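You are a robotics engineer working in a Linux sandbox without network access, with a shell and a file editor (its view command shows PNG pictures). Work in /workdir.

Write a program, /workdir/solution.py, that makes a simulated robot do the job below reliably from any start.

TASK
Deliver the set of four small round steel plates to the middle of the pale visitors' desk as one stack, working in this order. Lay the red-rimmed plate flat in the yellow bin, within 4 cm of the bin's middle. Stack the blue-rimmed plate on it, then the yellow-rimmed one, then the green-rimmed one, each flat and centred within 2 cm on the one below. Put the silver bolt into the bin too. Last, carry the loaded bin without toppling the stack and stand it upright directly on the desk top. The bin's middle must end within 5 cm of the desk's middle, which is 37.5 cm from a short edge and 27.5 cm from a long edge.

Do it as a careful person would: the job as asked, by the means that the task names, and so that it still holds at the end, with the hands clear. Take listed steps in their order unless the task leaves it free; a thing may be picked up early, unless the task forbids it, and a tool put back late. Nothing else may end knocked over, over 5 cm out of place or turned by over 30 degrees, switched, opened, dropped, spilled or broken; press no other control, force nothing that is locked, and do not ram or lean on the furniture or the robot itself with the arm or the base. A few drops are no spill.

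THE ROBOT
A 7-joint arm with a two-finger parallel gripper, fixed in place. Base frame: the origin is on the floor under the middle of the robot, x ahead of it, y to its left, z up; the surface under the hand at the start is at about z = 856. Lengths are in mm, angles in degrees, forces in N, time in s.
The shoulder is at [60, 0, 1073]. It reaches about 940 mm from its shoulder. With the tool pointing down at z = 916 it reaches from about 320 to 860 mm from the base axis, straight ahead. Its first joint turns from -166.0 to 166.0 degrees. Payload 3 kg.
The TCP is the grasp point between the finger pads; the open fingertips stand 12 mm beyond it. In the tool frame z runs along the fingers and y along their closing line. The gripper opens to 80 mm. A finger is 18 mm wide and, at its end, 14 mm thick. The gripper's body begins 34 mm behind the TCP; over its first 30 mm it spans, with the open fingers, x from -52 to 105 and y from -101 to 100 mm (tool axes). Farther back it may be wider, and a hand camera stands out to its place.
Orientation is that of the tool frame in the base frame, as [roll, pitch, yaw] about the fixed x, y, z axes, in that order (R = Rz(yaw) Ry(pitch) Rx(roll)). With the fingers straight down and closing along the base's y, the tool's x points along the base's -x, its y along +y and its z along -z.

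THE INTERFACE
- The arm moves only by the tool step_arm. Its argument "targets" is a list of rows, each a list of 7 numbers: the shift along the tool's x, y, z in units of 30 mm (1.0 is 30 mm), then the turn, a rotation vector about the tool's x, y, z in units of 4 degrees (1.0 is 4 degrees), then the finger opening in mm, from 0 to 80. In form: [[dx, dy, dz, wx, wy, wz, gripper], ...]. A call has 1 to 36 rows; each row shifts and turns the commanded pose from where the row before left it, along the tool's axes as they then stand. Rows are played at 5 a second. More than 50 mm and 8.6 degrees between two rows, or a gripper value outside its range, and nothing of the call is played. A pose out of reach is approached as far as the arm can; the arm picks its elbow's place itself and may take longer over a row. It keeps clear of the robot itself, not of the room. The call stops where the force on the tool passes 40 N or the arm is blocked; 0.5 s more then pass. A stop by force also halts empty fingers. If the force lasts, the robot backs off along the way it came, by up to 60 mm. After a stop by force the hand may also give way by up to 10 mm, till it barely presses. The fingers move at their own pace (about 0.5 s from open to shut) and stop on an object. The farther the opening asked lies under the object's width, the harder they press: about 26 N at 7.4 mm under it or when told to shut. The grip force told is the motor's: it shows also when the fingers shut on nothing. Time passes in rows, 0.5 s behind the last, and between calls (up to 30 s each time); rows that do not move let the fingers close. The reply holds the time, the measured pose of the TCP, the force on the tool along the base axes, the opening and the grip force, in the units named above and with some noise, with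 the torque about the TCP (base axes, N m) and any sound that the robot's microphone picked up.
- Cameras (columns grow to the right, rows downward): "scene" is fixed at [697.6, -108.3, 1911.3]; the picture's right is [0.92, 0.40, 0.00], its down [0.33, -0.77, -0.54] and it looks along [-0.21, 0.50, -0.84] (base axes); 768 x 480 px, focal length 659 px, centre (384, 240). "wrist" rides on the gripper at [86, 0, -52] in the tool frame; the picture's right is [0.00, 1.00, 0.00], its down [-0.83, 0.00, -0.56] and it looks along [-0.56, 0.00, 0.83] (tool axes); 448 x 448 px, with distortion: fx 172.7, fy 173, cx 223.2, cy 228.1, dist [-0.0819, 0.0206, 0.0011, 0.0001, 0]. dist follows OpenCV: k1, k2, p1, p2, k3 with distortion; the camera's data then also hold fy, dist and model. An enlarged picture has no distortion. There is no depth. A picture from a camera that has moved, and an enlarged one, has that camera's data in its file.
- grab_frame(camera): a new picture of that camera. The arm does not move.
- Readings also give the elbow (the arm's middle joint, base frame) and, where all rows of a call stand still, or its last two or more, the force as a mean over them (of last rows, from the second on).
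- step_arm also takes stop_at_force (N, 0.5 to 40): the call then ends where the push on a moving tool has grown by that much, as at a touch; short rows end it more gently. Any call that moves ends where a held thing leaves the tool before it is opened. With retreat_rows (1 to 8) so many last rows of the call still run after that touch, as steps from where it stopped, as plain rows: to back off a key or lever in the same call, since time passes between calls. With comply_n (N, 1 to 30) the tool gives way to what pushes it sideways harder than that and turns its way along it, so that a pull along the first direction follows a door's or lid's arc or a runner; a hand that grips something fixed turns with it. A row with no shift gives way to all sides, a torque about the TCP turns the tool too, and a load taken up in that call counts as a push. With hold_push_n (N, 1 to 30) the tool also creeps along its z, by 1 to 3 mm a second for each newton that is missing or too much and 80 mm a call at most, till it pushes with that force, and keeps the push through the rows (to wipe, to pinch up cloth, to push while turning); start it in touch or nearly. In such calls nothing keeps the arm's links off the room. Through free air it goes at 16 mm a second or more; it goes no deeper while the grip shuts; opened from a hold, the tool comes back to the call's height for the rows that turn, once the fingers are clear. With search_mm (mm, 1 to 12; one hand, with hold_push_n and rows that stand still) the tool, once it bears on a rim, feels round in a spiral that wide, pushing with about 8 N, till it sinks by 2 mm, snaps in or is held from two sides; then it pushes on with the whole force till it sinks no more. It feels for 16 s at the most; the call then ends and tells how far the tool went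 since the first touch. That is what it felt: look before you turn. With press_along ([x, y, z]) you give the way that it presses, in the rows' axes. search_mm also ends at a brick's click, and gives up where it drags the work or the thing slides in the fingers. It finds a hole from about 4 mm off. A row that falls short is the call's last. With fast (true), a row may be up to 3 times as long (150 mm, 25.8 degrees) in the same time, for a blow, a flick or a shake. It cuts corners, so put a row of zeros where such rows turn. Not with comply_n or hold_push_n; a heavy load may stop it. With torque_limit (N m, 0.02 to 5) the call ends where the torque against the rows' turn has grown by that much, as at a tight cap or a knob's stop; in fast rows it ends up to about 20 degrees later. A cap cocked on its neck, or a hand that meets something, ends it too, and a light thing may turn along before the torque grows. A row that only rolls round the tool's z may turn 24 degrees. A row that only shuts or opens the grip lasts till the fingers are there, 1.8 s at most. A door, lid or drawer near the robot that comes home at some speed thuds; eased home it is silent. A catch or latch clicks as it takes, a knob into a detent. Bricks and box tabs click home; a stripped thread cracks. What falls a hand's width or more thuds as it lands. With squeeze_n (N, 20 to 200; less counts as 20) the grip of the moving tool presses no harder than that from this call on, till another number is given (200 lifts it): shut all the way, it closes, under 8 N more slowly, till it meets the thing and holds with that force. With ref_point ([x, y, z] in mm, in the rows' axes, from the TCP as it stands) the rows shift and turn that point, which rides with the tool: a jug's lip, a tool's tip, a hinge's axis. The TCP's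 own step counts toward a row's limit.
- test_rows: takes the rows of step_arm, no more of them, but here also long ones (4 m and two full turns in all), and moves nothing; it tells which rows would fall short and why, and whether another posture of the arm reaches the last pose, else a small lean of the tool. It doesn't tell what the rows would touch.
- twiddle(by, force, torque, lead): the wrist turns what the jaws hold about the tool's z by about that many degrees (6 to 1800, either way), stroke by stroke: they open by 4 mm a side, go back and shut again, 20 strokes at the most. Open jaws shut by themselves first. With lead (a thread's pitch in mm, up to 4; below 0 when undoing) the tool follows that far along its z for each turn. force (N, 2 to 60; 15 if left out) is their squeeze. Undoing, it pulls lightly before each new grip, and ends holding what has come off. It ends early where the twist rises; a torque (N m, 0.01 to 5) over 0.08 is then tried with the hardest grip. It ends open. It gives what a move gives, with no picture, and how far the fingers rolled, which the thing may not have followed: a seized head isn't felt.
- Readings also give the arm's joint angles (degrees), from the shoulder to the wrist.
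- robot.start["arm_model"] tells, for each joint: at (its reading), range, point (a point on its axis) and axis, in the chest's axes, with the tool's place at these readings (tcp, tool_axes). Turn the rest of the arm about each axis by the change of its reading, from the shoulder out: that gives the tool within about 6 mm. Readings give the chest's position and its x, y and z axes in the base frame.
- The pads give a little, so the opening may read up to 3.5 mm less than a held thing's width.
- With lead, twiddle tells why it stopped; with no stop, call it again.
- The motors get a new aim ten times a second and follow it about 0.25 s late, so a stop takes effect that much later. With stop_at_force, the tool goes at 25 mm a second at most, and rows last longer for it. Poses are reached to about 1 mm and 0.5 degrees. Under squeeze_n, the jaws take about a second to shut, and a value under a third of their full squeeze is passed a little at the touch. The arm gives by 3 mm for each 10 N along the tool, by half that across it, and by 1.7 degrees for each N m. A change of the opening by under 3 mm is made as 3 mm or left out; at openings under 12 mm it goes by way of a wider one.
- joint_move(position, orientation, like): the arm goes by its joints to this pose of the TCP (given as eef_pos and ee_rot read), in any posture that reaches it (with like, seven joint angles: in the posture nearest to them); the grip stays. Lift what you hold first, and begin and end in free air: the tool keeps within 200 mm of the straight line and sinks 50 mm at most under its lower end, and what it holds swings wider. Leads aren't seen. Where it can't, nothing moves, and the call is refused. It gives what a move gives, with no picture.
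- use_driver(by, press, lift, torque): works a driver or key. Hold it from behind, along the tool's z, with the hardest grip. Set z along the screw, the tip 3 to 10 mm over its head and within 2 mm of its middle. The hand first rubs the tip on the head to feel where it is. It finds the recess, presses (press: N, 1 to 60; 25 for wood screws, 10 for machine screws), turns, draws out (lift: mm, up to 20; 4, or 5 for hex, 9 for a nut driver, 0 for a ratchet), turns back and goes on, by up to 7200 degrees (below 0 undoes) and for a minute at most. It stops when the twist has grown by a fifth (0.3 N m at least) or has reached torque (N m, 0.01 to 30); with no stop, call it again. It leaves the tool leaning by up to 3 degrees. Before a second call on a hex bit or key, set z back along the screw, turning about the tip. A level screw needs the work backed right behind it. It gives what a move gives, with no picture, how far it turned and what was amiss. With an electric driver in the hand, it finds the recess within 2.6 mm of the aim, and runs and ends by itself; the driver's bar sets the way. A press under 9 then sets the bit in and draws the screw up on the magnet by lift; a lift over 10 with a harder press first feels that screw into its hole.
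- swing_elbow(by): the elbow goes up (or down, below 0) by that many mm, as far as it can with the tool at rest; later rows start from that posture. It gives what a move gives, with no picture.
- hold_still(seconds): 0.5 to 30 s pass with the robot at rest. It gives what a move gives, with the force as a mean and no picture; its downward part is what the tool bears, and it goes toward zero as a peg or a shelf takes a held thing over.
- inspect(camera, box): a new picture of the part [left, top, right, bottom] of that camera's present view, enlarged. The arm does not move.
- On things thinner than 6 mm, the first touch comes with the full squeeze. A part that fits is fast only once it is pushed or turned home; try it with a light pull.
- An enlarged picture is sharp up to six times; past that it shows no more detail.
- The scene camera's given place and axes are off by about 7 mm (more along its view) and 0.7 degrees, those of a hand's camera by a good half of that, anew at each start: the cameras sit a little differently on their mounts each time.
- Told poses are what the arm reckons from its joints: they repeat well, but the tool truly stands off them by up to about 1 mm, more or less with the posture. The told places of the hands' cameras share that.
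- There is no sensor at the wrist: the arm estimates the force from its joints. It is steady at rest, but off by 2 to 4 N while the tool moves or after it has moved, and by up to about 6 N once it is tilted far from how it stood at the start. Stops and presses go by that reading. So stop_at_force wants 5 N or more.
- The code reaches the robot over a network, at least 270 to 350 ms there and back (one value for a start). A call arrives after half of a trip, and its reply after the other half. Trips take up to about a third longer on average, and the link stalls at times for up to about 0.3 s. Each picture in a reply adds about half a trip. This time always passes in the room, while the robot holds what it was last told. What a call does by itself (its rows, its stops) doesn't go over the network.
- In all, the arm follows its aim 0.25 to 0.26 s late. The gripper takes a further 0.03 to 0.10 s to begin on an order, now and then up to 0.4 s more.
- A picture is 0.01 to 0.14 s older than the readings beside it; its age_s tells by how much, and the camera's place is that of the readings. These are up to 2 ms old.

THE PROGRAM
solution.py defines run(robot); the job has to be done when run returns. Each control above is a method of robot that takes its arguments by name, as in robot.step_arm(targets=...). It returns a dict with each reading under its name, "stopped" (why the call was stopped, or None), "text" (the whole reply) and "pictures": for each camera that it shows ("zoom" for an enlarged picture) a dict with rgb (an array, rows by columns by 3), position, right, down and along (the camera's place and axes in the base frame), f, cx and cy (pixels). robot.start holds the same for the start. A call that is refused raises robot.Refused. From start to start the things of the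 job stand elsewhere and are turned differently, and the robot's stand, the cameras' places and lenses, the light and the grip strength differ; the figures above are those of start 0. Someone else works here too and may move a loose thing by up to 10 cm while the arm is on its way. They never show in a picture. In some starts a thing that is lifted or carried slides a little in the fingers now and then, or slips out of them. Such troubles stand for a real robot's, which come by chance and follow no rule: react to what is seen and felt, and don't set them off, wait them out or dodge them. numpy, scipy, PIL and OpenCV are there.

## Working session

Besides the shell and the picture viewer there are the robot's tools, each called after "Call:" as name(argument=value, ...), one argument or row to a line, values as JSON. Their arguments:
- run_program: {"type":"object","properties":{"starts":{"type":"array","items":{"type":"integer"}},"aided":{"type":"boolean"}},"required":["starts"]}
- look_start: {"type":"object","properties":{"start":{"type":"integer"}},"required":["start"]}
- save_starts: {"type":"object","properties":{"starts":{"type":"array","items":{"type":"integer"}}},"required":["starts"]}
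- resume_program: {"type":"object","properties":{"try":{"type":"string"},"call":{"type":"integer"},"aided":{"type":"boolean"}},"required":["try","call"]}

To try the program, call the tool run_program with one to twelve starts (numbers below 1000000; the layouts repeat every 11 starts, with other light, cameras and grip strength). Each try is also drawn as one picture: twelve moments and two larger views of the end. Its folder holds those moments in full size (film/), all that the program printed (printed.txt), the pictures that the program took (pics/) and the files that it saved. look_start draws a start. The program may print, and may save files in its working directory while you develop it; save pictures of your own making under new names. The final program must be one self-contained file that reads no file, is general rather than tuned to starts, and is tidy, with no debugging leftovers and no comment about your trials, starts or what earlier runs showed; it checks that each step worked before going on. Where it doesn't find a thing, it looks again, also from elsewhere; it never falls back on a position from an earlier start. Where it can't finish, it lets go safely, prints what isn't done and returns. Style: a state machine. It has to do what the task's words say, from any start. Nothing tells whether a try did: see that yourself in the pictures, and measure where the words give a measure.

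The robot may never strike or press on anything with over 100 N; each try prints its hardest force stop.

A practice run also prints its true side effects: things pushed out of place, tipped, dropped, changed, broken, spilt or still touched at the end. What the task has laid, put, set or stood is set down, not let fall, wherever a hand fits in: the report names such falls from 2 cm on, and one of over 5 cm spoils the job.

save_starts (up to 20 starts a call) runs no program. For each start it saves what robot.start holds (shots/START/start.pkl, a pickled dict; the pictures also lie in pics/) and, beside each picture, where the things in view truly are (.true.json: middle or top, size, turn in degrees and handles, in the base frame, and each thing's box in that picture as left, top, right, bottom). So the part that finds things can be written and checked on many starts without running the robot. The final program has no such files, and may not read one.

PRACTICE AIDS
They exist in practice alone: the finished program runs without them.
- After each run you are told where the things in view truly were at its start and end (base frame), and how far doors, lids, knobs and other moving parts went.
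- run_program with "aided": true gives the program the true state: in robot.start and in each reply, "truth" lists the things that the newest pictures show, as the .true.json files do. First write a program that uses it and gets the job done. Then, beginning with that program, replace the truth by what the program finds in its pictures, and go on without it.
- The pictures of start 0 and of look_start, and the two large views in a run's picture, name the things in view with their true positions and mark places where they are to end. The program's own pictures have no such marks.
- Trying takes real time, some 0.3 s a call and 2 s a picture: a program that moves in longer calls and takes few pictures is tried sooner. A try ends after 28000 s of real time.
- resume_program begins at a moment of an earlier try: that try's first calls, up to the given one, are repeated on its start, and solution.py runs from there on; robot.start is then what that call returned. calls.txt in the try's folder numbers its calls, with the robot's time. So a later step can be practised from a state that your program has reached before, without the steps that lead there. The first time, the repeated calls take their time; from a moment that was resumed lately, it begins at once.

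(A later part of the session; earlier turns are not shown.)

```bash
cd /workdir; cat build.sh; wc -l src/*.py; cat src/a_base.py
```

```text
#!/bin/bash
# build.sh final | dev [hook]
cat src/*.py > solution.py
if [ "$1" = dev ]; then cat harness.py $2 >> solution.py; fi
python -c "import solution"; wc -l solution.py
  186 src/a_base.py
  213 src/b_see.py
  196 src/c_find.py
  238 src/d_arm.py
  606 src/e_job.py
 1439 total
"""Stack four steel plates in the yellow bin, add the bolt, and stand the bin at the desk's middle.

Lengths are in mm and angles in degrees, in the base frame unless said otherwise.
A pose of the hand is [x, y, z, roll, pitch, yaw].
"""
import contextlib
import copy
import itertools
from collections import Counter, deque
from dataclasses import dataclass, replace
from enum import Enum

import cv2
import numpy as np
from scipy import ndimage
from scipy.spatial.transform import Rotation

DESK_Z = 856.0
DESK_HALF = np.array([275.0, 375.0])
TRAVEL_Z = DESK_Z + 200
COLOURS = ("red", "blue", "yellow", "green")
HUES = {"red": (0, 28), "blue": (218, 35), "yellow": (50, 28), "green": (135, 40)}   # middle and spread
TONES = {"pale": 0.6, "bright": 0.25}                                                # least on the light side of a border
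PLATE_HEIGHT, FLANGE_HEIGHT, FLANGE_RADIUS, HUB_RADIUS = 12.0, 5.0, 26.7, 20.0
THREAD_PITCH = 1.5
BIN_FLOOR, BIN_SILL, BIN_RIM, SCALE_HEIGHT = 4.0, 39.0, 70.0, 19.0
SHOULDER = np.array([60.0, 0.0, 1073.0])
WRIST_REACH = 702.0
UP = np.array([0.0, 0.0, 1.0])


# ---------------------------------------------------------------- geometry

def unit(angle):
    return np.array([np.cos(np.radians(angle)), np.sin(np.radians(angle)), 0.0])


def bearing(vector):
    return np.degrees(np.arctan2(vector[1], vector[0]))


def normalised(vectors):
    return vectors / np.linalg.norm(vectors, axis=-1, keepdims=True)


def apart(a, b):
    """Distance as seen from above."""
    return np.linalg.norm((a - b)[..., :2], axis=-1)


def crowding(spots, discs, radius):
    """How deep some discs (x, y, radius) reach into a circle round each spot."""
    return np.maximum(0, radius + discs[:, 2] - apart(spots[..., None, :], discs)).sum(-1)


def at_height(point, z):
    return np.array([point[0], point[1], z])


def turned(yaw):
    return Rotation.from_euler("z", yaw, degrees=True).as_matrix()


def corners(box):
    """The eight corners of a box given as (x0, x1, y0, y1, z0, z1)."""
    return np.array(list(itertools.product(*np.reshape(box, (3, 2)))), float)


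def circle(radius, z, count=32):
    return np.array([radius * unit(angle) + z * UP for angle in np.arange(count) * 360 / count])


def skin(box, step=5.0):
    """Points spread over the faces of a box."""
    ticks = [np.linspace(a, b, int(np.ceil((b - a) / step)) + 1) for a, b in np.reshape(box, (3, 2))]
    grid = np.stack(np.meshgrid(*ticks, indexing="ij"), -1)
    outer = np.ones(grid.shape[:3], bool)
    outer[1:-1, 1:-1, 1:-1] = False
    return grid[outer]


def exits(origins, directions, boxes):
    """How far along each ray it has left the last box that it meets; 0 if it meets none."""
    low, high = (boxes.T.copy()[..., None] - origins.T.copy()[:, None]) / (directions.T.copy()[:, None] + 1e-9)
    enter, leave = np.minimum(low, high).max(0), np.maximum(low, high).min(0)
    return np.where(enter < leave, leave, 0).max(0, initial=0)


@dataclass
class Thing:
    """Where a rigid thing is: the middle of its underside and its axes (as columns)."""
    origin: np.ndarray
    axes: np.ndarray

    def at(self, points):
        return np.asarray(points, float) @ self.axes.T + self.origin

    def local(self, points):
        return (points - self.origin) @ self.axes

    @property
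    def yaw(self):
        return bearing(self.axes[:, 0])

    @property
    def tilt(self):
        return np.degrees(np.arccos(np.clip(self.axes[2, 2], -1, 1)))

    @property
    def level(self):
        return self.tilt < 1


# ---------------------------------------------------------------- shapes

@dataclass
class Outline:
    """The look of a thing: convex parts, each with +1 if it has the colour, -1 if it is steel with the colour round it."""
    colour: str
    parts: list
    lowest: float = -1.0   # borders below this height of the thing aren't trusted
    weight: float = 1.0    # of an edge that is borne out, where there are few


@dataclass
class Kind:
    """How a small thing is handled."""
    points: np.ndarray   # its surface
    opening: float       # of the fingers, on the way to it
    release: float       # of the fingers, to let it go
    widths: tuple        # between which the fingers stop on a good grip
    tips: float          # height of the fingertips over its underside
    stages: tuple        # heights that the hand comes down to, each after a new look


FLANGE = np.vstack([circle(FLANGE_RADIUS, 0), circle(FLANGE_RADIUS, FLANGE_HEIGHT)])
HUB_TOP = circle(HUB_RADIUS, PLATE_HEIGHT)
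HUB = np.vstack([circle(HUB_RADIUS, FLANGE_HEIGHT), HUB_TOP])
PLATE = Kind(np.vstack([FLANGE, HUB, circle(10, PLATE_HEIGHT, 8)]), 54, 48, (34, 42), 7.5, (60, 14, 0))
OVERTURNED = Kind(PLATE.points * [1, 1, -1] + PLATE_HEIGHT * UP, 66, 62, (47, 56), 3.0, (20,))
BOLT = Kind(skin((-30, 30, -9, 9, 0, 17)), 52, 16, (5, 13), 3.0, (20,))

# The bin's x runs from its low front wall to its rear wall, which has a lip on the inside.
BIN_POINTS = np.vstack([skin(box) for box in (
    (-100, 100, 71, 75, 0, BIN_RIM), (-100, 100, -75, -71, 0, BIN_RIM), (96, 100, -75, 75, 0, BIN_RIM),
    (-100, -96, -75, 75, 0, BIN_SILL), (-100, -96, 58, 75, 0, BIN_RIM), (-100, -96, -75, -58, 0, BIN_RIM),
    (84, 96, -71, 71, 55, 63))])
SCALE_BOX = (-128, 92, -85, 85, -SCALE_HEIGHT, 0)   # under the bin, as that first stands
STACK_PLACE = (-23, 16, BIN_FLOOR)   # near the middle, where the hand fits between the walls
BAYS = [(x, y, BIN_FLOOR) for x in (-28, -42) for y in range(-39, 40, 13)]   # where the hand can take a plate
PORCH = (-175, 12, 0)                # before the low wall
HANDLES = ((-18, 73, 55), (12, 73, 55), (-48, 73, 55))   # on the wall next to the stack; the first is in balance
WALL_WIDTHS = (1.2, 7)
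# To right an overturned plate: the hand's lean and the height of the flange's middle, lying and then standing.
STROKE = ((27, PLATE_HEIGHT - FLANGE_HEIGHT / 2), (-60, FLANGE_RADIUS))

OUTLINES = {colour: Outline(colour, [(FLANGE, 1), (HUB, -1), (HUB_TOP, -1)]) for colour in COLOURS}
RIMS = {colour: Outline(colour, [(FLANGE, 1)]) for colour in COLOURS}   # all that shows of a covered plate
BACK = Outline("bright", [(OVERTURNED.points[:len(FLANGE)], -1)], weight=1.5)   # an overturned plate is bare steel
OUTLINES["desk"] = Outline("pale", [(corners((-1, 1, -1, 1, 0, 0))[::2] * [*DESK_HALF, 0], 1)])
OUTLINES["bin"] = Outline("yellow", [
    (np.array([(x, y, top) for x, y in path] + [(0.98 * x, 0.97 * y, 0) for x, y in path]), 1) for path, top in (
        ([(-100, 62), (-100, 70), (-95, 75), (95, 75), (100, 70)], BIN_RIM),
        ([(-100, -62), (-100, -70), (-95, -75), (95, -75), (100, -70)], BIN_RIM),
        ([(95, 75), (100, 70), (100, -70), (95, -75)], BIN_RIM),
        ([(-100, 70), (-100, -70)], BIN_SILL))], lowest=15.0)

# The hand as boxes in the tool frame.
PALM = np.reshape([(-22, 22, -102, 102, -60, -34), (-31, 31, -104, 106, -125, -60), (-52, -29, -15, 15, -83, -46),
                   (-46, 46, -90, 46, -270, -110)], (-1, 3, 2))
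CAMERA = np.reshape([(84, 108, -15, 15, -80, -48), (74, 111, -15, 15, -84, -58), (28, 84, -7, 7, -100, -67)], (-1, 3, 2))
BODY_CORNERS = np.vstack([corners(box) for box in (*PALM, *CAMERA)])


def finger_boxes(gap):
    boxes = []
    for half_width, inner, outer, z0, z1 in ((9.5, 0, 14, -6, 12), (10, 4, 20, -14, -6), (11, 8, 26, -34, -14)):
        inner, outer = gap / 2 + inner, gap / 2 + outer
        boxes += [(-half_width, half_width, inner, outer, z0, z1), (-half_width, half_width, -outer, -inner, z0, z1)]
    return np.reshape(boxes, (-1, 3, 2))


def hand_boxes(*gaps):
    return np.vstack([PALM, CAMERA, *map(finger_boxes, gaps)])
```

```bash
cd /workdir; cat src/b_see.py src/c_find.py
```

```text
# ---------------------------------------------------------------- pictures

class Calibration:
    """What is learnt about a camera: its error on the mount and its colour cast."""

    def __init__(self):
        self.mount = np.zeros(6)
        self.gains = np.ones(3, np.float32)


class View:
    """One picture with the camera that took it; the hand is left out of it."""

    def __init__(self, picture, calibration, tool=None, gap=None):
        self.picture, self.calibration = picture, calibration
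        self.focal = picture["f"]
        self.matrix = np.array([[picture["f"], 0, picture["cx"] - 0.5],
                                [0, picture.get("fy", picture["f"]), picture["cy"] - 0.5], [0, 0, 1]])
        self.distortion = np.array(picture.get("dist", [0] * 5), float)
        self.told_axes = np.array([picture["right"], picture["down"], picture["along"]], float).T
        self.rgb = cv2.GaussianBlur(picture["rgb"].astype(np.float32), (0, 0), 0.7 if self.focal < 300 else 1.2)
        self.clear = np.ones(self.rgb.shape[:2], bool) if tool is None else ~self._hand_pixels(tool, gap)
        self.borders = {}

    @property
    def position(self):
        return self.picture["position"] + self.told_axes @ self.calibration.mount[:3]

    @property
    def axes(self):
        return self.told_axes @ Rotation.from_rotvec(self.calibration.mount[3:]).as_matrix()

    def directions(self, pixels):
        """Unit rays through pixels, in the camera's frame."""
        flat = cv2.undistortPointsIter(np.reshape(pixels, (-1, 1, 2)).astype(float), self.matrix, self.distortion,
                                       None, None, (cv2.TERM_CRITERIA_COUNT, 12, 0))[:, 0]
        return normalised(np.c_[flat, np.ones(len(flat))])

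    def pixels(self, points):
        """Where points appear; those behind the camera get a place far outside the picture."""
        x, y, depth = np.moveaxis((points - self.position) @ self.axes, -1, 0)
        x, y = x / np.maximum(depth, 1), y / np.maximum(depth, 1)
        k1, k2, p1, p2, k3 = self.distortion
        r2 = np.minimum(x * x + y * y, 6)
        radial = 1 + r2 * (k1 + r2 * (k2 + r2 * k3))
        bent = np.stack([x * radial + 2 * p1 * x * y + p2 * (r2 + 2 * x * x),
                         y * radial + 2 * p2 * x * y + p1 * (r2 + 2 * y * y)], -1)
        bent[(depth <= 1) | (r2 >= 6)] = -9
        return bent * np.diag(self.matrix)[:2] + self.matrix[:2, 2]

    def sample(self, layer, points):
        """A layer of the picture at a 2D array of points, and 1 where those points are in clear view."""
        where = self.pixels(points).astype(np.float32)
        seen = cv2.remap(self.clear.astype(np.float32), where, None, cv2.INTER_NEAREST)
        return cv2.remap(layer.astype(np.float32), where, None, cv2.INTER_LINEAR), seen

    def without(self, points):
        """The same view, less the pixels that these points cover."""
        clear = self.clear.astype(np.uint8)
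        radii = 5 * self.focal / np.linalg.norm(points - self.position, axis=1)
        for (column, row), radius in zip(self.pixels(points), radii):
            cv2.circle(clear, (round(column), round(row)), round(radius), 0, -1)
        view = copy.copy(self)
        view.clear, view.borders = clear > 0, {}
        return view

    def _hand_pixels(self, tool, gap):
        height, width = self.rgb.shape[:2]
        grid = np.stack(np.meshgrid(np.arange(1.5, width, 4), np.arange(1.5, height, 4)), -1)
        rays = self.directions(grid) @ self.axes.T @ tool.axes
        hidden = exits(tool.local(self.position[None]), rays, np.vstack([PALM, finger_boxes(gap)]) + [-3, 3]) > 0
        return cv2.resize(hidden.reshape(grid.shape[:2]).astype(np.float32), (width, height)) > 0.1

    def balanced(self):
        gains = self.calibration.gains
        return np.minimum(self.rgb * gains, 255 * gains.min())

    def colour(self, name):
        """A layer that is above zero where the picture has that colour."""
        rgb = self.balanced()
        hue, spread = np.radians(HUES[name])
        phases = np.radians([0, 120, 240]) - hue
        along, across = rgb @ np.cos(phases), rgb @ np.sin(phases)
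        return (along - np.abs(across) / np.tan(spread) - 0.12 * rgb.max(2) - 3).astype(np.float32)

    def tone(self, name):
        """How 'pale' (in its darkest channel) or 'bright' (in any) the picture is, as a share of the utmost."""
        grey = self.balanced().min(2) if name == "pale" else self.balanced().max(2)
        return grey / np.percentile(grey[self.clear], 96)

    def edges(self, name):
        """Rays to the border of a colour or a tone, the directions out of it, and whether a second colour is near."""
        if name not in self.borders:
            layer = self.colour(name) if name in HUES else self.tone(name)
            high, low = cv2.dilate(layer, np.ones((5, 5))), cv2.erode(layer, np.ones((5, 5)))
            steep = (high > 3) & (low < 0.45 * high) if name in HUES else (high > TONES[name]) & (low < 0.8 * high)
            usable = self.clear & steep
            slope = np.gradient(cv2.GaussianBlur(layer, (0, 0), 1.0))
            layer, found = layer - (high + low) / 2, []
            for down, right in ((0, 1), (1, 0)):
                beyond = np.roll(layer, (-down, -right), (0, 1))
                row, col = np.nonzero(((layer * beyond < 0) & usable)[:-1, :-1])
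                share = layer[row, col] / (layer - beyond)[row, col]
                found.append(np.c_[col + right * share, row + down * share, slope[1][row, col], slope[0][row, col]])
            found = np.vstack(found + [[0, 0, 1, 0]])
            rays = self.directions(found[:, :2])
            outward = self.directions(found[:, :2] - normalised(found[:, 2:] + 1e-9)) - rays
            others = np.max([self.colour(other) for other in ("red", "blue", "green") if other != name], 0)
            mixed = cv2.dilate(others, np.ones((7, 7)))[tuple(found[:, 1::-1].astype(int).T)] > 8
            self.borders[name] = rays, normalised(outward), mixed
        rays, outward, mixed = self.borders[name]
        return rays @ self.axes.T, outward @ self.axes.T, mixed


def match_outline(view, thing, outline, gate):
    """Pair the colour's border with the thing's outline.

    Gives, for each pair within the gate, the gap (as an angle), the outline's normal, the point on the outline
    (from the camera) and the number of the outline's edge.
    """
    rays, outward, mixed = view.edges(outline.colour)
    middle = thing.origin - view.position
    distance = np.linalg.norm(middle)
    size = max(np.linalg.norm(part, axis=1).max() for part, _ in outline.parts) + gate
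    if size < distance:
        near = rays @ middle > np.sqrt(distance ** 2 - size ** 2)
        rays, outward, mixed = rays[near], outward[near], mixed[near]
    best = np.full(len(rays), gate / distance + 0.7 / view.focal)
    gaps, normals, points, numbers = np.zeros(len(rays)), 0 * rays, 0 * rays, np.full(len(rays), -1)
    for index, (part, sign) in enumerate(outline.parts):
        hull = thing.at(part) - view.position
        ring = cv2.convexHull((hull[:, :2] / np.maximum(-hull[:, 2:], 1)).astype(np.float32), returnPoints=False)[:, 0]
        start, along = hull[ring], hull[np.roll(ring, -1)] - hull[ring]
        normal = normalised(np.cross(start, along))
        normal *= -np.sign(normal @ hull.mean(0))[:, None]
        edge = (rays @ normal.T).argmax(1)
        normal, start, along = normal[edge], start[edge], along[edge]
        gap = (rays * normal).sum(1)
        better = (np.abs(gap) < best) & (sign * (outward * normal).sum(1) > 0.75) & ~(mixed & (sign < 0))
        across = np.cross(rays, normal)
        share = np.clip(-(start * across).sum(1) / ((along * across).sum(1) + 1e-9), 0, 1)
        best[better], gaps[better], normals[better] = np.abs(gap[better]), gap[better], normal[better]
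        points[better], numbers[better] = (start + share[:, None] * along)[better], 100 * index + ring[edge[better]]
    paired = (numbers >= 0) & (thing.local(points + view.position)[:, 2] > outline.lowest)
    return gaps[paired], normals[paired], points[paired], numbers[paired]


def fit_outlines(views, models, gates, calibrate=False):
    """Move things till their outlines lie on the colour borders in all views.

    A model is (thing, outline, freedom); freedom tells how far its shift and its turn, about the base
    axes, are expected to change. With calibrate, the camera's mount is corrected along with them.
    """
    freedom = np.concatenate([np.r_[f[:3], np.radians(f[3:])] for *_, f in models]
                             + [np.r_[[4.0] * 3, [0.01] * 3] * calibrate])
    total = np.zeros(len(freedom))
    for gate in gates:
        normal_matrix, pull = np.eye(len(freedom)), -total
        for view, (index, (thing, outline, _)) in itertools.product(views, enumerate(models)):
            gaps, normals, points, _ = match_outline(view, thing, outline, gate)
            ranges = np.linalg.norm(points, axis=1, keepdims=True)
            rows = np.zeros((len(gaps), len(freedom)))
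            lever = points + view.position - thing.origin
            rows[:, 6 * index:6 * index + 6] = np.c_[normals, np.cross(lever, normals)] / ranges
            rows[:, -6:] = -np.c_[normals @ view.told_axes, np.cross(points, normals) @ view.axes] / ranges
            rows *= freedom
            noise = 0.5 / view.focal + 0.3 / ranges[:, 0]
            tolerance = 0.4 * gate / ranges[:, 0] + 0.3 / view.focal
            weights = min(1, 60 / max(len(gaps), 1)) / noise ** 2 / (1 + (gaps / tolerance) ** 2)
            normal_matrix += rows.T @ (rows * weights[:, None])
            pull = pull + rows.T @ (gaps * weights)
        step = np.linalg.solve(normal_matrix, pull)
        total += step
        *moves, mount = (step * freedom).reshape(-1, 6)
        for (thing, *_), move in zip(models, moves):
            thing.origin = thing.origin + move[:3]
            thing.axes = Rotation.from_rotvec(move[3:]).as_matrix() @ thing.axes
        views[0].calibration.mount += mount


def plan_grid(frame, half, step, z):
    """Points of a level grid at height z, around a frame's origin and along its axes."""
    ticks = [np.arange(-h, h + step / 2, step) for h in half]
    x, y = np.meshgrid(*ticks, indexing="ij")
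    grid = x[..., None] * unit(frame.yaw) + y[..., None] * unit(frame.yaw + 90) + frame.origin
    grid[..., 2] = z
    return grid


def bar_kernel(length, width, angle, step):
    """A rectangle turned by an angle, as a filter on a plan grid."""
    reach = int(np.hypot(length, width) / 2 / step) + 1
    x, y = np.mgrid[-reach:reach + 1, -reach:reach + 1] * step
    cos, sin = unit(angle)[:2]
    inside = np.minimum(length / 2 - np.abs(x * cos + y * sin), width / 2 - np.abs(y * cos - x * sin))
    return np.clip(inside / step + 0.5, 0, 1).astype(np.float32)


def filtered(layer, kernel):
    return cv2.filter2D(layer, -1, kernel, borderType=cv2.BORDER_CONSTANT)


def peak(layer):
    return np.unravel_index(layer.argmax(), layer.shape)


def best_rectangle(evidence, grid, size, step):
    """The place and turn of a rectangle that covers the most evidence."""
    scores = np.array([filtered(evidence, bar_kernel(*size, angle, step)) for angle in range(0, 180, 2)])
    turn, *cell = peak(scores)
    return grid[tuple(cell)].copy(), 2.0 * turn + bearing(grid[1, 0] - grid[0, 0]), scores.max() * step ** 2 / np.prod(size)


# ---------------------------------------------------------------- finding things

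ON_LEVEL = np.array([20, 20, 0, 0, 0, 0.0])
UPRIGHT = np.array([30, 30, 0, 0, 0, 6.0])
ANYHOW = np.array([20, 20, 10, 25, 25, 0.0])


def find_desk(views):
    """The desk top, roughly; its x axis points away from the robot, across the short way."""
    grid = plan_grid(Thing(SHOULDER, np.eye(3)), (1200, 1200), 12, DESK_Z)
    evidence = np.zeros(grid.shape[:2], np.float32)
    for view in views:
        layer = np.where(view.tone("pale") > 0.72, 1, np.where(view.colour("yellow") > 0, 0.3, -0.4))
        evidence += np.prod(view.sample(layer, grid), 0) / len(views)
    origin, yaw, score = best_rectangle(evidence, grid, 2 * DESK_HALF, 12)
    if score < 0.2:
        return None
    return Thing(origin, turned(yaw if unit(yaw) @ (origin - SHOULDER) > 0 else yaw + 180))


def balance_colours(views, desk):
    """Take the colour cast out, so that the desk top is grey."""
    grid = plan_grid(desk, DESK_HALF - 20, 10, DESK_Z)
    colours = []
    for view in views:
        rgb, seen = view.sample(view.rgb, grid)
        colours.append(rgb[(seen > 0) & (rgb.max(2) < 245) & (rgb.min(2) > 0.55 * np.median(rgb[seen > 0]))])
        view.borders.clear()
    colours = np.vstack(colours)
    views[0].calibration.gains = np.median(colours[:, 1:2] / colours, 0)


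def fit_bin(views, guess, freedom):
    """The bin near a guess, and how many points of the yellow border bear it out."""
    tray = replace(guess)
    fit_outlines(views, [(tray, OUTLINES["bin"], freedom)], (20, 15, 10, 8, 5, 4, 3, 2, 2))
    return tray, sum(len(match_outline(view, tray, OUTLINES["bin"], 1.5)[0]) for view in views)


def stand_bin(views, guess, may_lean):
    """The same for a bin that stands on the desk or on the scale or, where that fits much better, leans between them."""
    tray, support = fit_bin(views, guess, np.array([20, 20, 6, 3, 3, 6]))
    fits = [fit_bin(views, Thing(at_height(tray.origin, DESK_Z + height), turned(tray.yaw)), UPRIGHT)
            for height in (0, SCALE_HEIGHT)]
    tray, support = max(fits + [(tray, 0.65 * support)] * may_lean, key=lambda fit: fit[1])
    return tray if support > 400 else None


def guess_bin(views, desk):
    grid = plan_grid(desk, DESK_HALF + 60, 6, DESK_Z + 40)
    samples = np.array([view.sample(view.colour("yellow") > 0, grid) for view in views])
    share = samples.prod(1).sum(0) / np.maximum(samples[:, 1].sum(0), 1)
    origin, yaw, _ = best_rectangle(share ** 2 - 0.5, grid, (200, 150), 6)
    fits = [fit_bin(views, Thing(origin - 30 * UP, turned(yaw + turn)), np.array([20, 20, 10, 2, 2, 10]))
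            for turn in (0, 90, 180, 270)]
    return max(fits, key=lambda fit: fit[1])[0]


def ring_kernel(inner, outer, step):
    x, y = np.mgrid[-44:45:step, -44:45:step]
    ring = ((np.hypot(x, y) >= inner) & (np.hypot(x, y) <= outer)).astype(np.float32)
    return ring / ring.sum()


def best_places(scores, grid, least, count):
    """The highest peaks of a score, well apart from each other."""
    places = []
    while len(places) < count and scores.max() > least:
        places.append(grid[peak(scores)])
        scores = np.where(apart(grid, places[-1]) < 30, 0, scores)
    return places


def fit_plate(views, outline, guess, freedom):
    """The plate near a guess, and how many edges of its outline lie on a border in the pictures."""
    plate = replace(guess)
    fit_outlines(views, [(plate, outline, ON_LEVEL)], (9, 6, 4))
    fit_outlines(views, [(plate, outline, freedom)], (5, 4, 3, 2, 2, 1.5, 1.5))
    return plate, outline.weight * sum(len(set(match_outline(view, plate, outline, 1.0)[3])) for view in views)


def best_fit(views, outline, guesses, freedom):
    fits = [fit_plate(views, outline, guess, freedom) for guess in guesses]
    return max(fits, key=lambda fit: fit[1] * (1 - fit[0].tilt / 300), default=(None, 0))


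def fit_leaning_plate(views, outline, guess):
    """The same for a plate that may lean steeply, to any side."""
    leans = [guess.axes, *Rotation.from_rotvec(circle(50, 0, 8), degrees=True).as_matrix()]
    plate, _ = best_fit(views, outline, [replace(guess, axes=axes) for axes in leans], ANYHOW)
    return fit_plate(views, outline, plate, ANYHOW)


def plate_guesses(views, outline, frame, half, levels):
    """The likeliest places in an area and on some levels for a coloured ring round a hub, or for a dark disc."""
    if outline is BACK:
        kernel = ring_kernel(6, 25, 2) - 0.7 * ring_kernel(30, 38, 2)
        masks = [(view.tone("bright") < 0.7) & (np.max([view.colour(name) for name in COLOURS], 0) < 5) for view in views]
    else:
        kernel = ring_kernel(20, 28, 2) - ring_kernel(0, 14, 2) - 0.3 * ring_kernel(36, 44, 2)
        layers = [view.colour(outline.colour) for view in views]
        masks = [layer > 0.45 * cv2.dilate(np.maximum(layer, 0), np.ones((15, 15))) for layer in layers]
    grids = np.array([plan_grid(frame, half, 2, level + 7) for level in levels])
    scores = np.zeros(grids.shape[:3], np.float32)
    for view, mask in zip(views, masks):
        for score, grid in zip(scores, grids):
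            score += np.maximum(filtered(np.prod(view.sample(mask, grid), 0), kernel), -0.1)
    return [Thing(place - 7 * UP, np.eye(3)) for place in best_places(scores, grids, 0.12, 3)]


def find_plate(views, outline, frame, half, level, freedom):
    """A plate that lies about flat on a level, or None."""
    plate, support = best_fit(views, outline, plate_guesses(views, outline, frame, half, [level]), freedom)
    return plate if support >= 25 + 5 * len(views) else None


def bolt_guesses(views, desk, level):
    """The likeliest places for a small bar that stands out from plain ground."""
    step = 2.5
    grid = plan_grid(desk, DESK_HALF - 8, step, level + 6)
    contrasts = []
    for view in views:
        pale, seen = view.sample(view.tone("pale"), grid)
        grey = np.clip(200 + 80 * np.log(pale + 0.1), 0, 255).astype(np.uint8)
        contrasts.append(seen * np.clip((np.abs(grey - cv2.medianBlur(grey, 15).astype(np.float32)) - 2) / 10, 0, 1))
    contrast = np.sort(contrasts, 0)[-3:-1].mean(0)
    scores = np.zeros_like(contrast)
    for angle in range(0, 180, 15):
        bar, near, far = (bar_kernel(*size, angle, step) for size in ((58, 11), (62, 22), (80, 40)))
        around = (filtered(contrast, far) - filtered(contrast, near)) / (far.sum() - near.sum())
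        scores = np.maximum(scores, filtered(contrast, bar / bar.sum()) - 1.5 * around)
    return [place - 6 * UP for place in best_places(scores, grid, 0.15, 4)]


def ripples(grey, step, pitch):
    """How strongly a plan picture ripples at a pitch, for each of twelve directions."""
    spectrum = np.fft.fft2(grey)
    x, y = np.meshgrid(*(np.fft.fftfreq(count, step) for count in grey.shape), indexing="ij")
    bands = (np.exp(-((x - u) ** 2 + (y - v) ** 2) / (2 * 0.1 ** 2)) for u, v, _ in circle(1 / pitch, 0, 24)[:12])
    return 2 * np.abs([np.fft.ifft2(spectrum * band) for band in bands])


def fit_bolt(view, guess):
    """The bolt near a guess, told by the pitch of its thread in an enlarged picture."""
    step = 0.4
    grid = plan_grid(Thing(guess, np.eye(3)), (63.8, 63.8), step, guess[2] + 9)
    brightness = np.log(view.picture["rgb"].mean(2) + 25)
    grey, seen = view.sample(brightness, grid)
    grey -= cv2.GaussianBlur(grey, (0, 0), 3)
    ripple = np.max(ripples(grey, step, THREAD_PITCH) - 1.3 * ripples(grey, step, 2 * THREAD_PITCH), 0)
    thread = np.clip((ripple * cv2.erode(seen, np.ones((7, 7))) - 0.004) / 0.008, 0, 1).astype(np.float32)[::2, ::2]
    scores = []
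    for angle in range(0, 180, 3):
        bar, around = bar_kernel(50, 10, angle, 2 * step), bar_kernel(62, 22, angle, 2 * step)
        scores.append((3 * filtered(thread, bar) - filtered(thread, around)) / (2 * bar.sum()))
    if np.max(scores) < 0.4:
        return None
    turn, *cell = peak(np.array(scores))
    shank = Thing(grid[::2, ::2][tuple(cell)] - 9 * UP, turned(3.0 * turn))
    grey, seen = view.sample(cv2.GaussianBlur(brightness, (0, 0), 1.2), plan_grid(shank, (36, 11), 0.5, guess[2] + 9))
    edges = np.hypot(*np.gradient(grey)) * cv2.erode(seen, np.ones((5, 5)))
    head_side = np.sign(edges[-18:].sum() - edges[:18].sum())
    return Thing(shank.at([4.5 * head_side, 0, 0]), shank.axes)


def find_clutter(views, desk, known):
    """Points on whatever stands on the desk beside the known points.

    That is the space through which no view sees the bare top and, since a pale lid looks like the top,
    also each upright side that two views see.
    """
    step, half, bare, unknown, covered = 5, DESK_HALF - 10, 0, 1, 2
    grid = plan_grid(desk, half, step, DESK_Z)
    voxels = grid + np.arange(0, 170, step)[:, None, None, None] * UP
    sights = []
    for view in views:
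        pale, seen = view.sample(view.tone("pale"), grid)
        yellow, _ = view.sample(view.colour("yellow"), grid)
        glare = view.sample(view.rgb.min(2) > 240, grid)[0][seen > 0].mean()
        sight = np.where((seen == 0) | (yellow > 10), unknown, np.where(pale > 0.55 + 0.28 * glare ** 0.5, bare, covered))
        rays = voxels - view.position
        cells = (desk.local(view.position + rays * (DESK_Z - view.position[2]) / rays[..., 2:])[..., :2] + half) / step
        sights.append(ndimage.map_coordinates(sight, np.moveaxis(cells, -1, 0), order=0, cval=unknown))
    sights = np.array(sights)
    free = np.ones(grid.shape[:2], bool)
    free[tuple(np.clip((desk.local(known)[:, :2] + half) / step, 0, 2 * half / step).round().astype(int).T)] = False
    sides = (np.cumprod(sights == covered, 1).sum(0) >= 2) & (ndimage.distance_transform_edt(free) * step > 20)
    hull = (sights != bare).all(0)
    feet = ndimage.binary_opening(hull[0] & sides[0], np.ones((5, 5)))
    solid = sides | ndimage.binary_propagation(sides, mask=hull & (ndimage.distance_transform_edt(~feet) * step <= 25))
    solid &= voxels[..., 2] > DESK_Z + 25
    lumps, _ = ndimage.label(solid)
    solid &= np.bincount(lumps.ravel())[lumps] > 25
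    return voxels[solid & ~ndimage.binary_erosion(solid)] + step * UP
```

```bash
cd /workdir; cat src/d_arm.py; sed -n 1,200p src/e_job.py
```

```text
# ---------------------------------------------------------------- the arm

class Trouble(Exception):
    """A move didn't end as planned."""


class Touched(Trouble):
    """The hand met something."""


class Slipped(Trouble):
    """What the hand held has left it."""


def twist(pose):
    """About where the last joint stands."""
    return bearing(pose[:3] - SHOULDER) + 180 - pose[5]


def hand_pose(point, yaw, pitch=0.0, roll=180.0):
    """A pose whose yaw is counted the way that the last joint can turn."""
    pose = np.array([*point, roll % 360, pitch, yaw], float)
    pose[5] += 360 * round((twist(pose) + 46) / 360)
    return pose


def shifted(pose, shift):
    return pose + np.r_[shift, 0, 0, 0]


def tool_frame(pose):
    return Thing(pose[:3], Rotation.from_euler("xyz", pose[3:], degrees=True).as_matrix())


def wrist_centre(pose):
    along = tool_frame(pose).axes[:, 2]
    top = pose[:3] - 207 * along
    outward = top - SHOULDER
    return top - 88 * normalised(outward - along * (outward @ along))


def overreach(pose):
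    return np.linalg.norm(wrist_centre(pose) - SHOULDER) - WRIST_REACH


def in_reach(pose):
    return -192 < twist(pose) < 100 and overreach(pose) < 0 and apart(pose[:3], SHOULDER) > 290


def pulled_in(pose):
    """The pose, drawn toward the robot as far as its reach demands."""
    while overreach(pose) > 0:
        pose = shifted(pose, -(overreach(pose) + 0.5) * unit(bearing(pose[:3] - SHOULDER)))
    return pose


def between(poses, step, turn):
    """Poses along a path, no more than a step and a turn apart."""
    way = [poses[0]]
    for start, end in zip(poses, poses[1:]):
        count = int(np.ceil(max(1, np.linalg.norm((end - start)[:3]) / step, np.abs(end - start)[3:].sum() / turn)))
        way += list(np.linspace(start, end, count + 1)[1:])
    return np.array(way)


def grip_pose(kind, thing, yaw, lean):
    """The hand on a thing, leaning about the fingers' closing line; it tilts as the thing does."""
    normal = thing.axes[:, 2]
    tilt = Rotation.from_rotvec(normalised(np.cross(UP, normal) + 1e-9) * thing.tilt, degrees=True)
    roll, pitch, yaw = (tilt * Rotation.from_euler("xyz", [180, lean, yaw], degrees=True)).as_euler("xyz", degrees=True)
    height = kind.tips + unit(abs(lean)) @ [12, 9.5, 0]
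    return hand_pose(thing.origin + height * normal, yaw, pitch, roll)


def stroke_pose(place, lean, height):
    """The hand leaning round the middle of a flange that is so high over a place."""
    pose = hand_pose(place.at(height * UP), place.yaw, lean)
    return shifted(pose, -6 * tool_frame(pose).axes[:, 2])


class Arm:
    """Moves the hand through poses, and takes pictures with its camera."""

    def __init__(self, robot):
        self.robot, self.reading, self.opening = robot, robot.start, 80
        self.calibration = Calibration()

    @property
    def pose(self):
        roll, pitch, yaw = self.reading["ee_rot"]
        return hand_pose(self.reading["eef_pos"], yaw, pitch, roll)

    @property
    def gap(self):
        return self.reading["finger_gap"]

    def play(self, rows, **options):
        for first in range(0, len(rows), 36):
            try:
                self.reading = self.robot.step_arm(targets=np.array(rows[first:first + 36], float).tolist(), **options)
            except self.robot.Refused as refusal:
                raise Trouble(str(refusal))
            stopped = self.reading["stopped"]
            if stopped:
                raise (Slipped if "left the tool" in stopped else Touched)(stopped)

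    def move(self, *poses, opening=None, step=45.0, turn=8.0, **options):
        self.opening = self.opening if opening is None else opening
        way = between([self.pose, *poses], step, turn)
        way = between([way[0], *map(pulled_in, way[1:])], 49, 8.5)
        frames = [tool_frame(pose) for pose in way]
        self.play([[*a.local(b.origin) / 30, *Rotation.from_matrix(a.axes.T @ b.axes).as_rotvec(degrees=True) / 4,
                    self.opening] for a, b in zip(frames, frames[1:])], **options)
        if np.abs(self.pose - way[-1]).max() > 8:
            raise Trouble("the arm fell short of its aim")

    def feel_to(self, pose, slack):
        """Go gently to a pose; a touch within the slack of it is no trouble."""
        try:
            self.move(pose, step=4, stop_at_force=8)
        except Touched:
            if np.linalg.norm((self.pose - pose)[:3]) > slack:
                raise

    def set_fingers(self, opening, squeeze=200):
        self.opening = opening
        self.play([[0, 0, 0, 0, 0, 0, opening]], squeeze_n=squeeze)

    def rise(self):
        if self.pose[2] < TRAVEL_Z - 5:
            self.move(shifted(self.pose, (TRAVEL_Z - self.pose[2]) * UP), step=30)

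    def travel(self, pose):
        """Go with the empty hand to a pose that is clear of everything on the desk."""
        self.rise()
        self.move(pose, opening=80)
        if abs(self.reading["joint angles"][2]) > 35:
            self.centre_elbow()

    def centre_elbow(self):
        """Bring the elbow back over the line from the shoulder to the hand, which keeps its pose."""
        pose, joints = self.pose, self.reading["joint angles"]
        like = [float(bearing(pose[:3] - SHOULDER)), joints[1], 0, joints[3], 0, joints[5], float(twist(pose))]
        with contextlib.suppress(self.robot.Refused):
            self.reading = self.robot.joint_move(position=self.reading["eef_pos"], orientation=self.reading["ee_rot"],
                                                 like=like)

    def wipe(self, shift):
        """Press on what the fingertips touch, and slide them along."""
        count = int(np.linalg.norm(shift) / 2.5) + 1
        still = [0, 0, 0, 0, 0, 0, self.opening]
        self.play([still] * 4 + [[*shift @ tool_frame(self.pose).axes / 30 / count, *still[3:]]] * count, hold_push_n=8)

    def view(self, picture):
        return View(picture, self.calibration, tool_frame(self.pose), self.gap)

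    def look(self):
        return self.view(self.robot.grab_frame(camera="wrist")["pictures"]["wrist"])

    def look_closely(self, point):
        """The whole picture, and the part round a point enlarged."""
        whole = self.look()
        half = int(np.clip(70 * whole.focal / np.linalg.norm(point - whole.position), 38, 120))
        middle = np.clip(whole.pixels(point[None])[0], half, np.array(whole.rgb.shape[1::-1]) - half).astype(int)
        reply = self.robot.inspect(camera="wrist", box=np.r_[middle - half, middle + half].tolist())
        return [whole, self.view(reply["pictures"]["zoom"])]


# ---------------------------------------------------------------- planning

class Room:
    """What the hand has to keep clear of: the desk top, points on the things on it, and the space behind it."""

    def __init__(self, desk, points):
        self.desk, self.points = desk, points[np.argsort(-points[:, 2])]
        self.tops = self.points[np.unique(self.points[:, :2] // 5, axis=0, return_index=True)[1]]

    def clearance(self, pose, boxes):
        tool = tool_frame(pose)
        points = self.points[(apart(self.points, tool.at(-160 * UP)) < 220) & (self.points[:, 2] > pose[2] - 45)]
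        local, (low, high) = tool.local(points).T.copy()[:, None], boxes.T.copy()[..., None]
        outside = np.maximum(low - local, local - high)
        distances = np.sqrt((np.maximum(outside, 0) ** 2).sum(0)) + np.minimum(outside.max(0), 0)
        body = self.desk.local(tool.at(BODY_CORNERS))
        return min(distances.min(initial=99), np.linalg.norm(points - wrist_centre(pose), axis=1).min(initial=199) - 55,
                   body[:, 2].min(), DESK_HALF[0] + 50 - body[:, 0].max())

    def choose(self, options, boxes, wanted=14.0):
        """Of options (cost, pose or poses, ...), the best one that the hand can come down to, or None."""
        best, best_cost = None, np.inf
        for option in sorted(options, key=lambda option: option[0]):
            cost, poses = option[0], np.reshape(option[1], (-1, 6))
            if cost >= best_cost:
                break
            if not all(in_reach(pose) and in_reach(shifted(pose, 60 * UP)) for pose in poses):
                continue
            clear = wanted
            for height, pose in itertools.product((0, 20, 45), poses):
                if clear > 0 and cost + wanted - clear < best_cost:
                    clear = min(clear, self.clearance(shifted(pose, height * UP), boxes))
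            cost += wanted - clear + 8 * max(0, 6 - clear)
            if clear > 0 and cost < best_cost:
                best, best_cost = option, cost
        return best

    def lowest(self, pose, boxes, berth):
        """The least height of a pose at which the boxes pass over all that comes within a berth of their sides."""
        tool, boxes = tool_frame(pose), boxes + np.outer([berth, berth, 8], [-1, 1])
        tool.origin = tool.origin + (DESK_Z - tool.at(corners(boxes[-1]))[:, 2].min()) * UP
        tops = tool.local(self.tops[apart(self.tops, tool.origin - 70 * tool.axes[:, 2]) < 160])
        return tool.origin[2] + exits(tops, -tool.axes[2:], boxes).max(initial=0)

    def route(self, start, goal, boxes, porch=None):
        """A low way for a load, the last of the boxes, from over one pose to over another.

        It may bend round what is in the way, and may come in by a porch, where the hand has done turning.
        """
        def along(stops):
            doubled = np.repeat(between(stops, 25, 8), 2, 0)
            way = (doubled[1:] + doubled[:-1]) / 2
            heights = np.array([self.lowest(pose, boxes, min(10, 2 + apart(pose, goal) / 12)) for pose in way])
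            heights[[0, -1]] = np.maximum(heights[[0, -1]], way[[0, -1], 2] + 10)
            heights, index = ndimage.maximum_filter1d(heights, 3), np.arange(len(way))
            way[:, 2] = (heights - 15 * np.abs(index[:, None] - index)).max(1)
            return way[::2]

        def effort(stops):
            way = along(stops)
            return apart(way[1:], way[:-1]) @ (way[1:, 2] + way[:-1, 2] - 2 * DESK_Z - 20) ** 2

        def bent(first, rest, lengths):
            bends = [shifted((first + rest[0]) / 2, shift) for length in lengths for shift in circle(length, 0, 8)]
            bends = [bend for bend in bends if (np.abs(self.desk.local(bend[:3]))[:2] < DESK_HALF - 50).all()]
            return min([[first, *rest]] + [[first, bend, *rest] for bend in bends], key=effort)

        entry = [goal] if porch is None else bent(np.r_[porch[:2], goal[2:]], [goal], [30])
        return along(min([start, goal], bent(start, entry, [60, 120]), key=effort))

# ---------------------------------------------------------------- the job

class State(Enum):
    """Each state is the method of Job with that name, which returns the next state."""
    FIND_DESK = "find_desk"
    SURVEY = "survey"
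    DECIDE = "decide"
    SEARCH = "search"
    APPROACH = "approach"
    DRAG = "drag"
    GRIP = "grip"
    CARRY = "carry"
    SET_DOWN = "set_down"
    TURN_OVER = "turn_over"
    INSPECT = "inspect"
    GRIP_BIN = "grip_bin"
    CARRY_BIN = "carry_bin"
    RECOVER = "recover"
    GIVE_UP = "give_up"
    END = "end"


def discs(things, but):
    """The other things as seen from above, roughly, as discs (x, y, radius)."""
    rows = [[*thing.origin[:2], 23] for name, thing in things.items() if name not in (but, "bolt")]
    if "bolt" in things:
        rows += [[*things["bolt"].at([along, 0, 0])[:2], 5] for along in (-24, 0, 24)]
    return np.reshape(rows, (-1, 3))


class Job:
    # x, y and height from the desk's middle, yaw from the desk's, and pitch
    SURVEY_POSES = ((-110, 0, 340, 180, 0), (0, -130, 300, 270, -10), (70, 0, 260, 330, -25), (-70, 110, 320, 120, 0))
    MOST_VISITS = 30   # of one state for one thing

    def __init__(self, robot):
        self.arm = Arm(robot)
        self.desk = self.tray = self.scale = self.clutter = None
        self.things = {}       # where the plates and the bolt were last known to be
        self.kinds = dict.fromkeys(COLOURS, PLATE) | {"bolt": BOLT}
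        self.unsure = []       # which of them have to be looked for
        self.laid = []         # which of them have been set down in their places
        self.fallen = set()    # what has slipped from the hand; it is taken up again wherever it lies
        self.missed = set()    # plates in the bin that the fingers failed to take as they lie
        self.dragged = Counter()   # since the last good grip
        self.name = "desk"     # what is being worked on
        self.holding = False
        self.blocked = False   # the held thing didn't get to its place
        self.lean = 0          # of the hand on the thing
        self.aim = None        # the pose to grip at or to let go at
        self.target = None     # where the held thing is to lie
        self.handles = deque(HANDLES)   # the first is used, till it turns out to be barred
        self.handle = None     # where the bin is held
        self.visits = Counter()

    def run(self):
        state = State.FIND_DESK
        while state is not State.END:
            self.visits[state, self.name] += 1
            if self.visits[state, self.name] > self.MOST_VISITS:
                state = State.GIVE_UP
            try:
                state = getattr(self, state.value)()
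            except Trouble as trouble:
                print(f"{state.value} ({self.name}): {trouble}")
                state = State.END if state is State.GIVE_UP else State.RECOVER
        self.report()

    # ---- what is known

    @property
    def kind(self):
        return self.kinds[self.name]

    def in_bin(self, thing):
        return (np.abs(self.tray.local(thing.origin)[:2]) < [98, 73]).all()

    def ground(self, thing):
        if self.in_bin(thing):
            return self.tray.origin[2] + BIN_FLOOR
        x, y, _ = self.scale.local(thing.origin)
        return DESK_Z + SCALE_HEIGHT * (SCALE_BOX[0] < x < SCALE_BOX[1] and SCALE_BOX[2] < y < SCALE_BOX[3])

    def stack(self):
        return [name for name in self.laid if name in COLOURS]

    def waiting(self):
        return [name for name in (*COLOURS, "bolt") if name not in self.laid]

    def strays(self):
        """Plates that lie in the bin but are no part of the stack."""
        return [name for name in COLOURS if name not in self.laid and name in self.things and self.in_bin(self.things[name])]

    def uppermost(self):
        """The strays on which no other lies, the highest first."""
        places = {name: self.things[name].origin for name in self.strays()}
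        names = [name for name, place in places.items()
                 if not any(apart(other, place) < 50 and other[2] > place[2] + 3 for other in places.values())]
        return sorted(names, key=lambda name: -places[name][2])

    def delivered(self):
        return apart(self.tray.origin, self.desk.origin) < 25 and self.tray.level and self.tray.origin[2] == DESK_Z

    def points(self, but=(), above=0.0):
        """Points on all that stands on the desk."""
        parts = [thing.at(self.kinds[name].points) for name, thing in self.things.items() if name not in but]
        points = np.vstack(parts + [self.scale.at(skin(SCALE_BOX, 7)), self.clutter] + [self.tray.at(BIN_POINTS)] * ("bin" not in but))
        return points[points[:, 2] > above]

    def move_bin_to(self, tray):
        """Note a new place of the bin; what lies in it has gone along."""
        for name, thing in self.things.items():
            if self.tray and self.in_bin(thing):
                self.things[name] = Thing(tray.at(self.tray.local(thing.origin)), tray.axes @ self.tray.axes.T @ thing.axes)
        self.tray = tray

    def settled(self, plate):
        """A measured plate, laid flat on the ground or on other plates where it nearly is."""
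        ground = self.ground(plate)
        level = ground + PLATE_HEIGHT * max(0, round((plate.origin[2] - ground + 1) / PLATE_HEIGHT))
        return Thing(at_height(plate.origin, level), np.eye(3)) if plate.tilt < 7 else plate

    # ---- looking

    def viewpoint(self, point, yaw):
        x, y, height = self.desk.local(at_height(point, TRAVEL_Z) + 35 * unit(yaw))
        return hand_pose(self.desk.at([*np.clip((x, y), -DESK_HALF, DESK_HALF - 75), height]), yaw)

    def look_from(self, point, yaws):
        """Whole and enlarged pictures of a point from some sides."""
        views = []
        for yaw in yaws:
            self.arm.travel(self.viewpoint(point, yaw))
            views += self.arm.look_closely(point)
        return views[::2], views[1::2]

    def look_round(self, point, turn=0):
        return self.look_from(point, bearing(point - SHOULDER) + np.array([120, 220, 320]) - turn % 100)

    def look_over_desk(self, attempt):
        """Pictures of the whole desk, from other places at each attempt."""
        views = []
        for x, y, height, yaw, pitch in self.SURVEY_POSES:
            place = self.desk.at([x, y, height]) + 40 * (attempt > 1) * unit(140 * attempt)
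            self.arm.travel(hand_pose(place, self.desk.yaw + yaw, pitch))
            views.append(self.arm.look())
        return views

    def see_bolt(self, zoom, guess):
        return fit_bolt(zoom.without(self.points(["bolt"], guess[2] + 3)), guess)

    def see_again(self, name):
        """A thing near its last place, from where the hand is; a plate that one view can't tell is taken to be there."""
        thing = self.things[name]
        if name == "bolt":
            return self.see_bolt(self.arm.look_closely(thing.origin)[1], thing.origin)
        if self.in_bin(thing) or self.kinds[name] is OVERTURNED:
            return thing
        views = [self.arm.look()]
        plate, support = fit_plate(views, OUTLINES[name], thing, ON_LEVEL)
        return plate if support >= 25 else find_plate(views, OUTLINES[name], thing, (130, 130), thing.origin[2], ON_LEVEL)

    def pick_out_plate(self, views):
        """The plate by its colour or, if that doesn't show, a steel disc that is none of the other plates."""
        others = discs(self.things, self.name)
        for kind, outline in ((PLATE, OUTLINES[self.name]), (OVERTURNED, BACK)):
            guesses = plate_guesses(views, outline, self.desk, DESK_HALF - 20, DESK_Z + PLATE_HEIGHT * np.arange(6))
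            for plate, support in sorted((fit_leaning_plate(views, outline, guess) for guess in guesses), key=lambda fit: -fit[1]):
                if support < 40 or kind is OVERTURNED and crowding(plate.origin, others, 2) > 0:
                    continue
                plate, support = fit_leaning_plate(self.look_round(plate.origin)[1], outline, plate)
                if support >= 70:
                    self.kinds[self.name] = kind
                    return self.settled(plate)
        return None

    def pick_out_bolt(self, views):
        for level in (DESK_Z, self.tray.origin[2] + BIN_FLOOR, DESK_Z + SCALE_HEIGHT):
            others = self.points(["bolt"], level + 3)
            for guess in bolt_guesses([view.without(others) for view in views], self.desk, level):
                if self.ground(Thing(guess, np.eye(3))) != level:
                    continue
                for yaw in bearing(guess - SHOULDER) + np.array([180, 300]):
                    bolt = self.see_bolt(self.look_from(guess, [yaw])[1][0], guess)
                    if bolt:
                        return bolt
        return None

    # ---- choosing poses

    def best_grip(self, name):
        """The best way to take a thing in hand, as (cost, pose, yaw, lean), or None."""
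        kind, thing = self.kinds[name], self.things[name]
        if name in self.missed:
            return None
        if name == "bolt":
            yaws = [(thing.yaw + side + skew, abs(skew) / 3) for side in (0, 180) for skew in (0, -15, 15, -30, 30, -42, 42)]
            leans, final = (0, 15, -15, 25, -25, -32, -38), self.tray.yaw + 270
        else:
            yaws = [(self.tray.yaw + turn, 0) for turn in range(0, 360, 10)]
```

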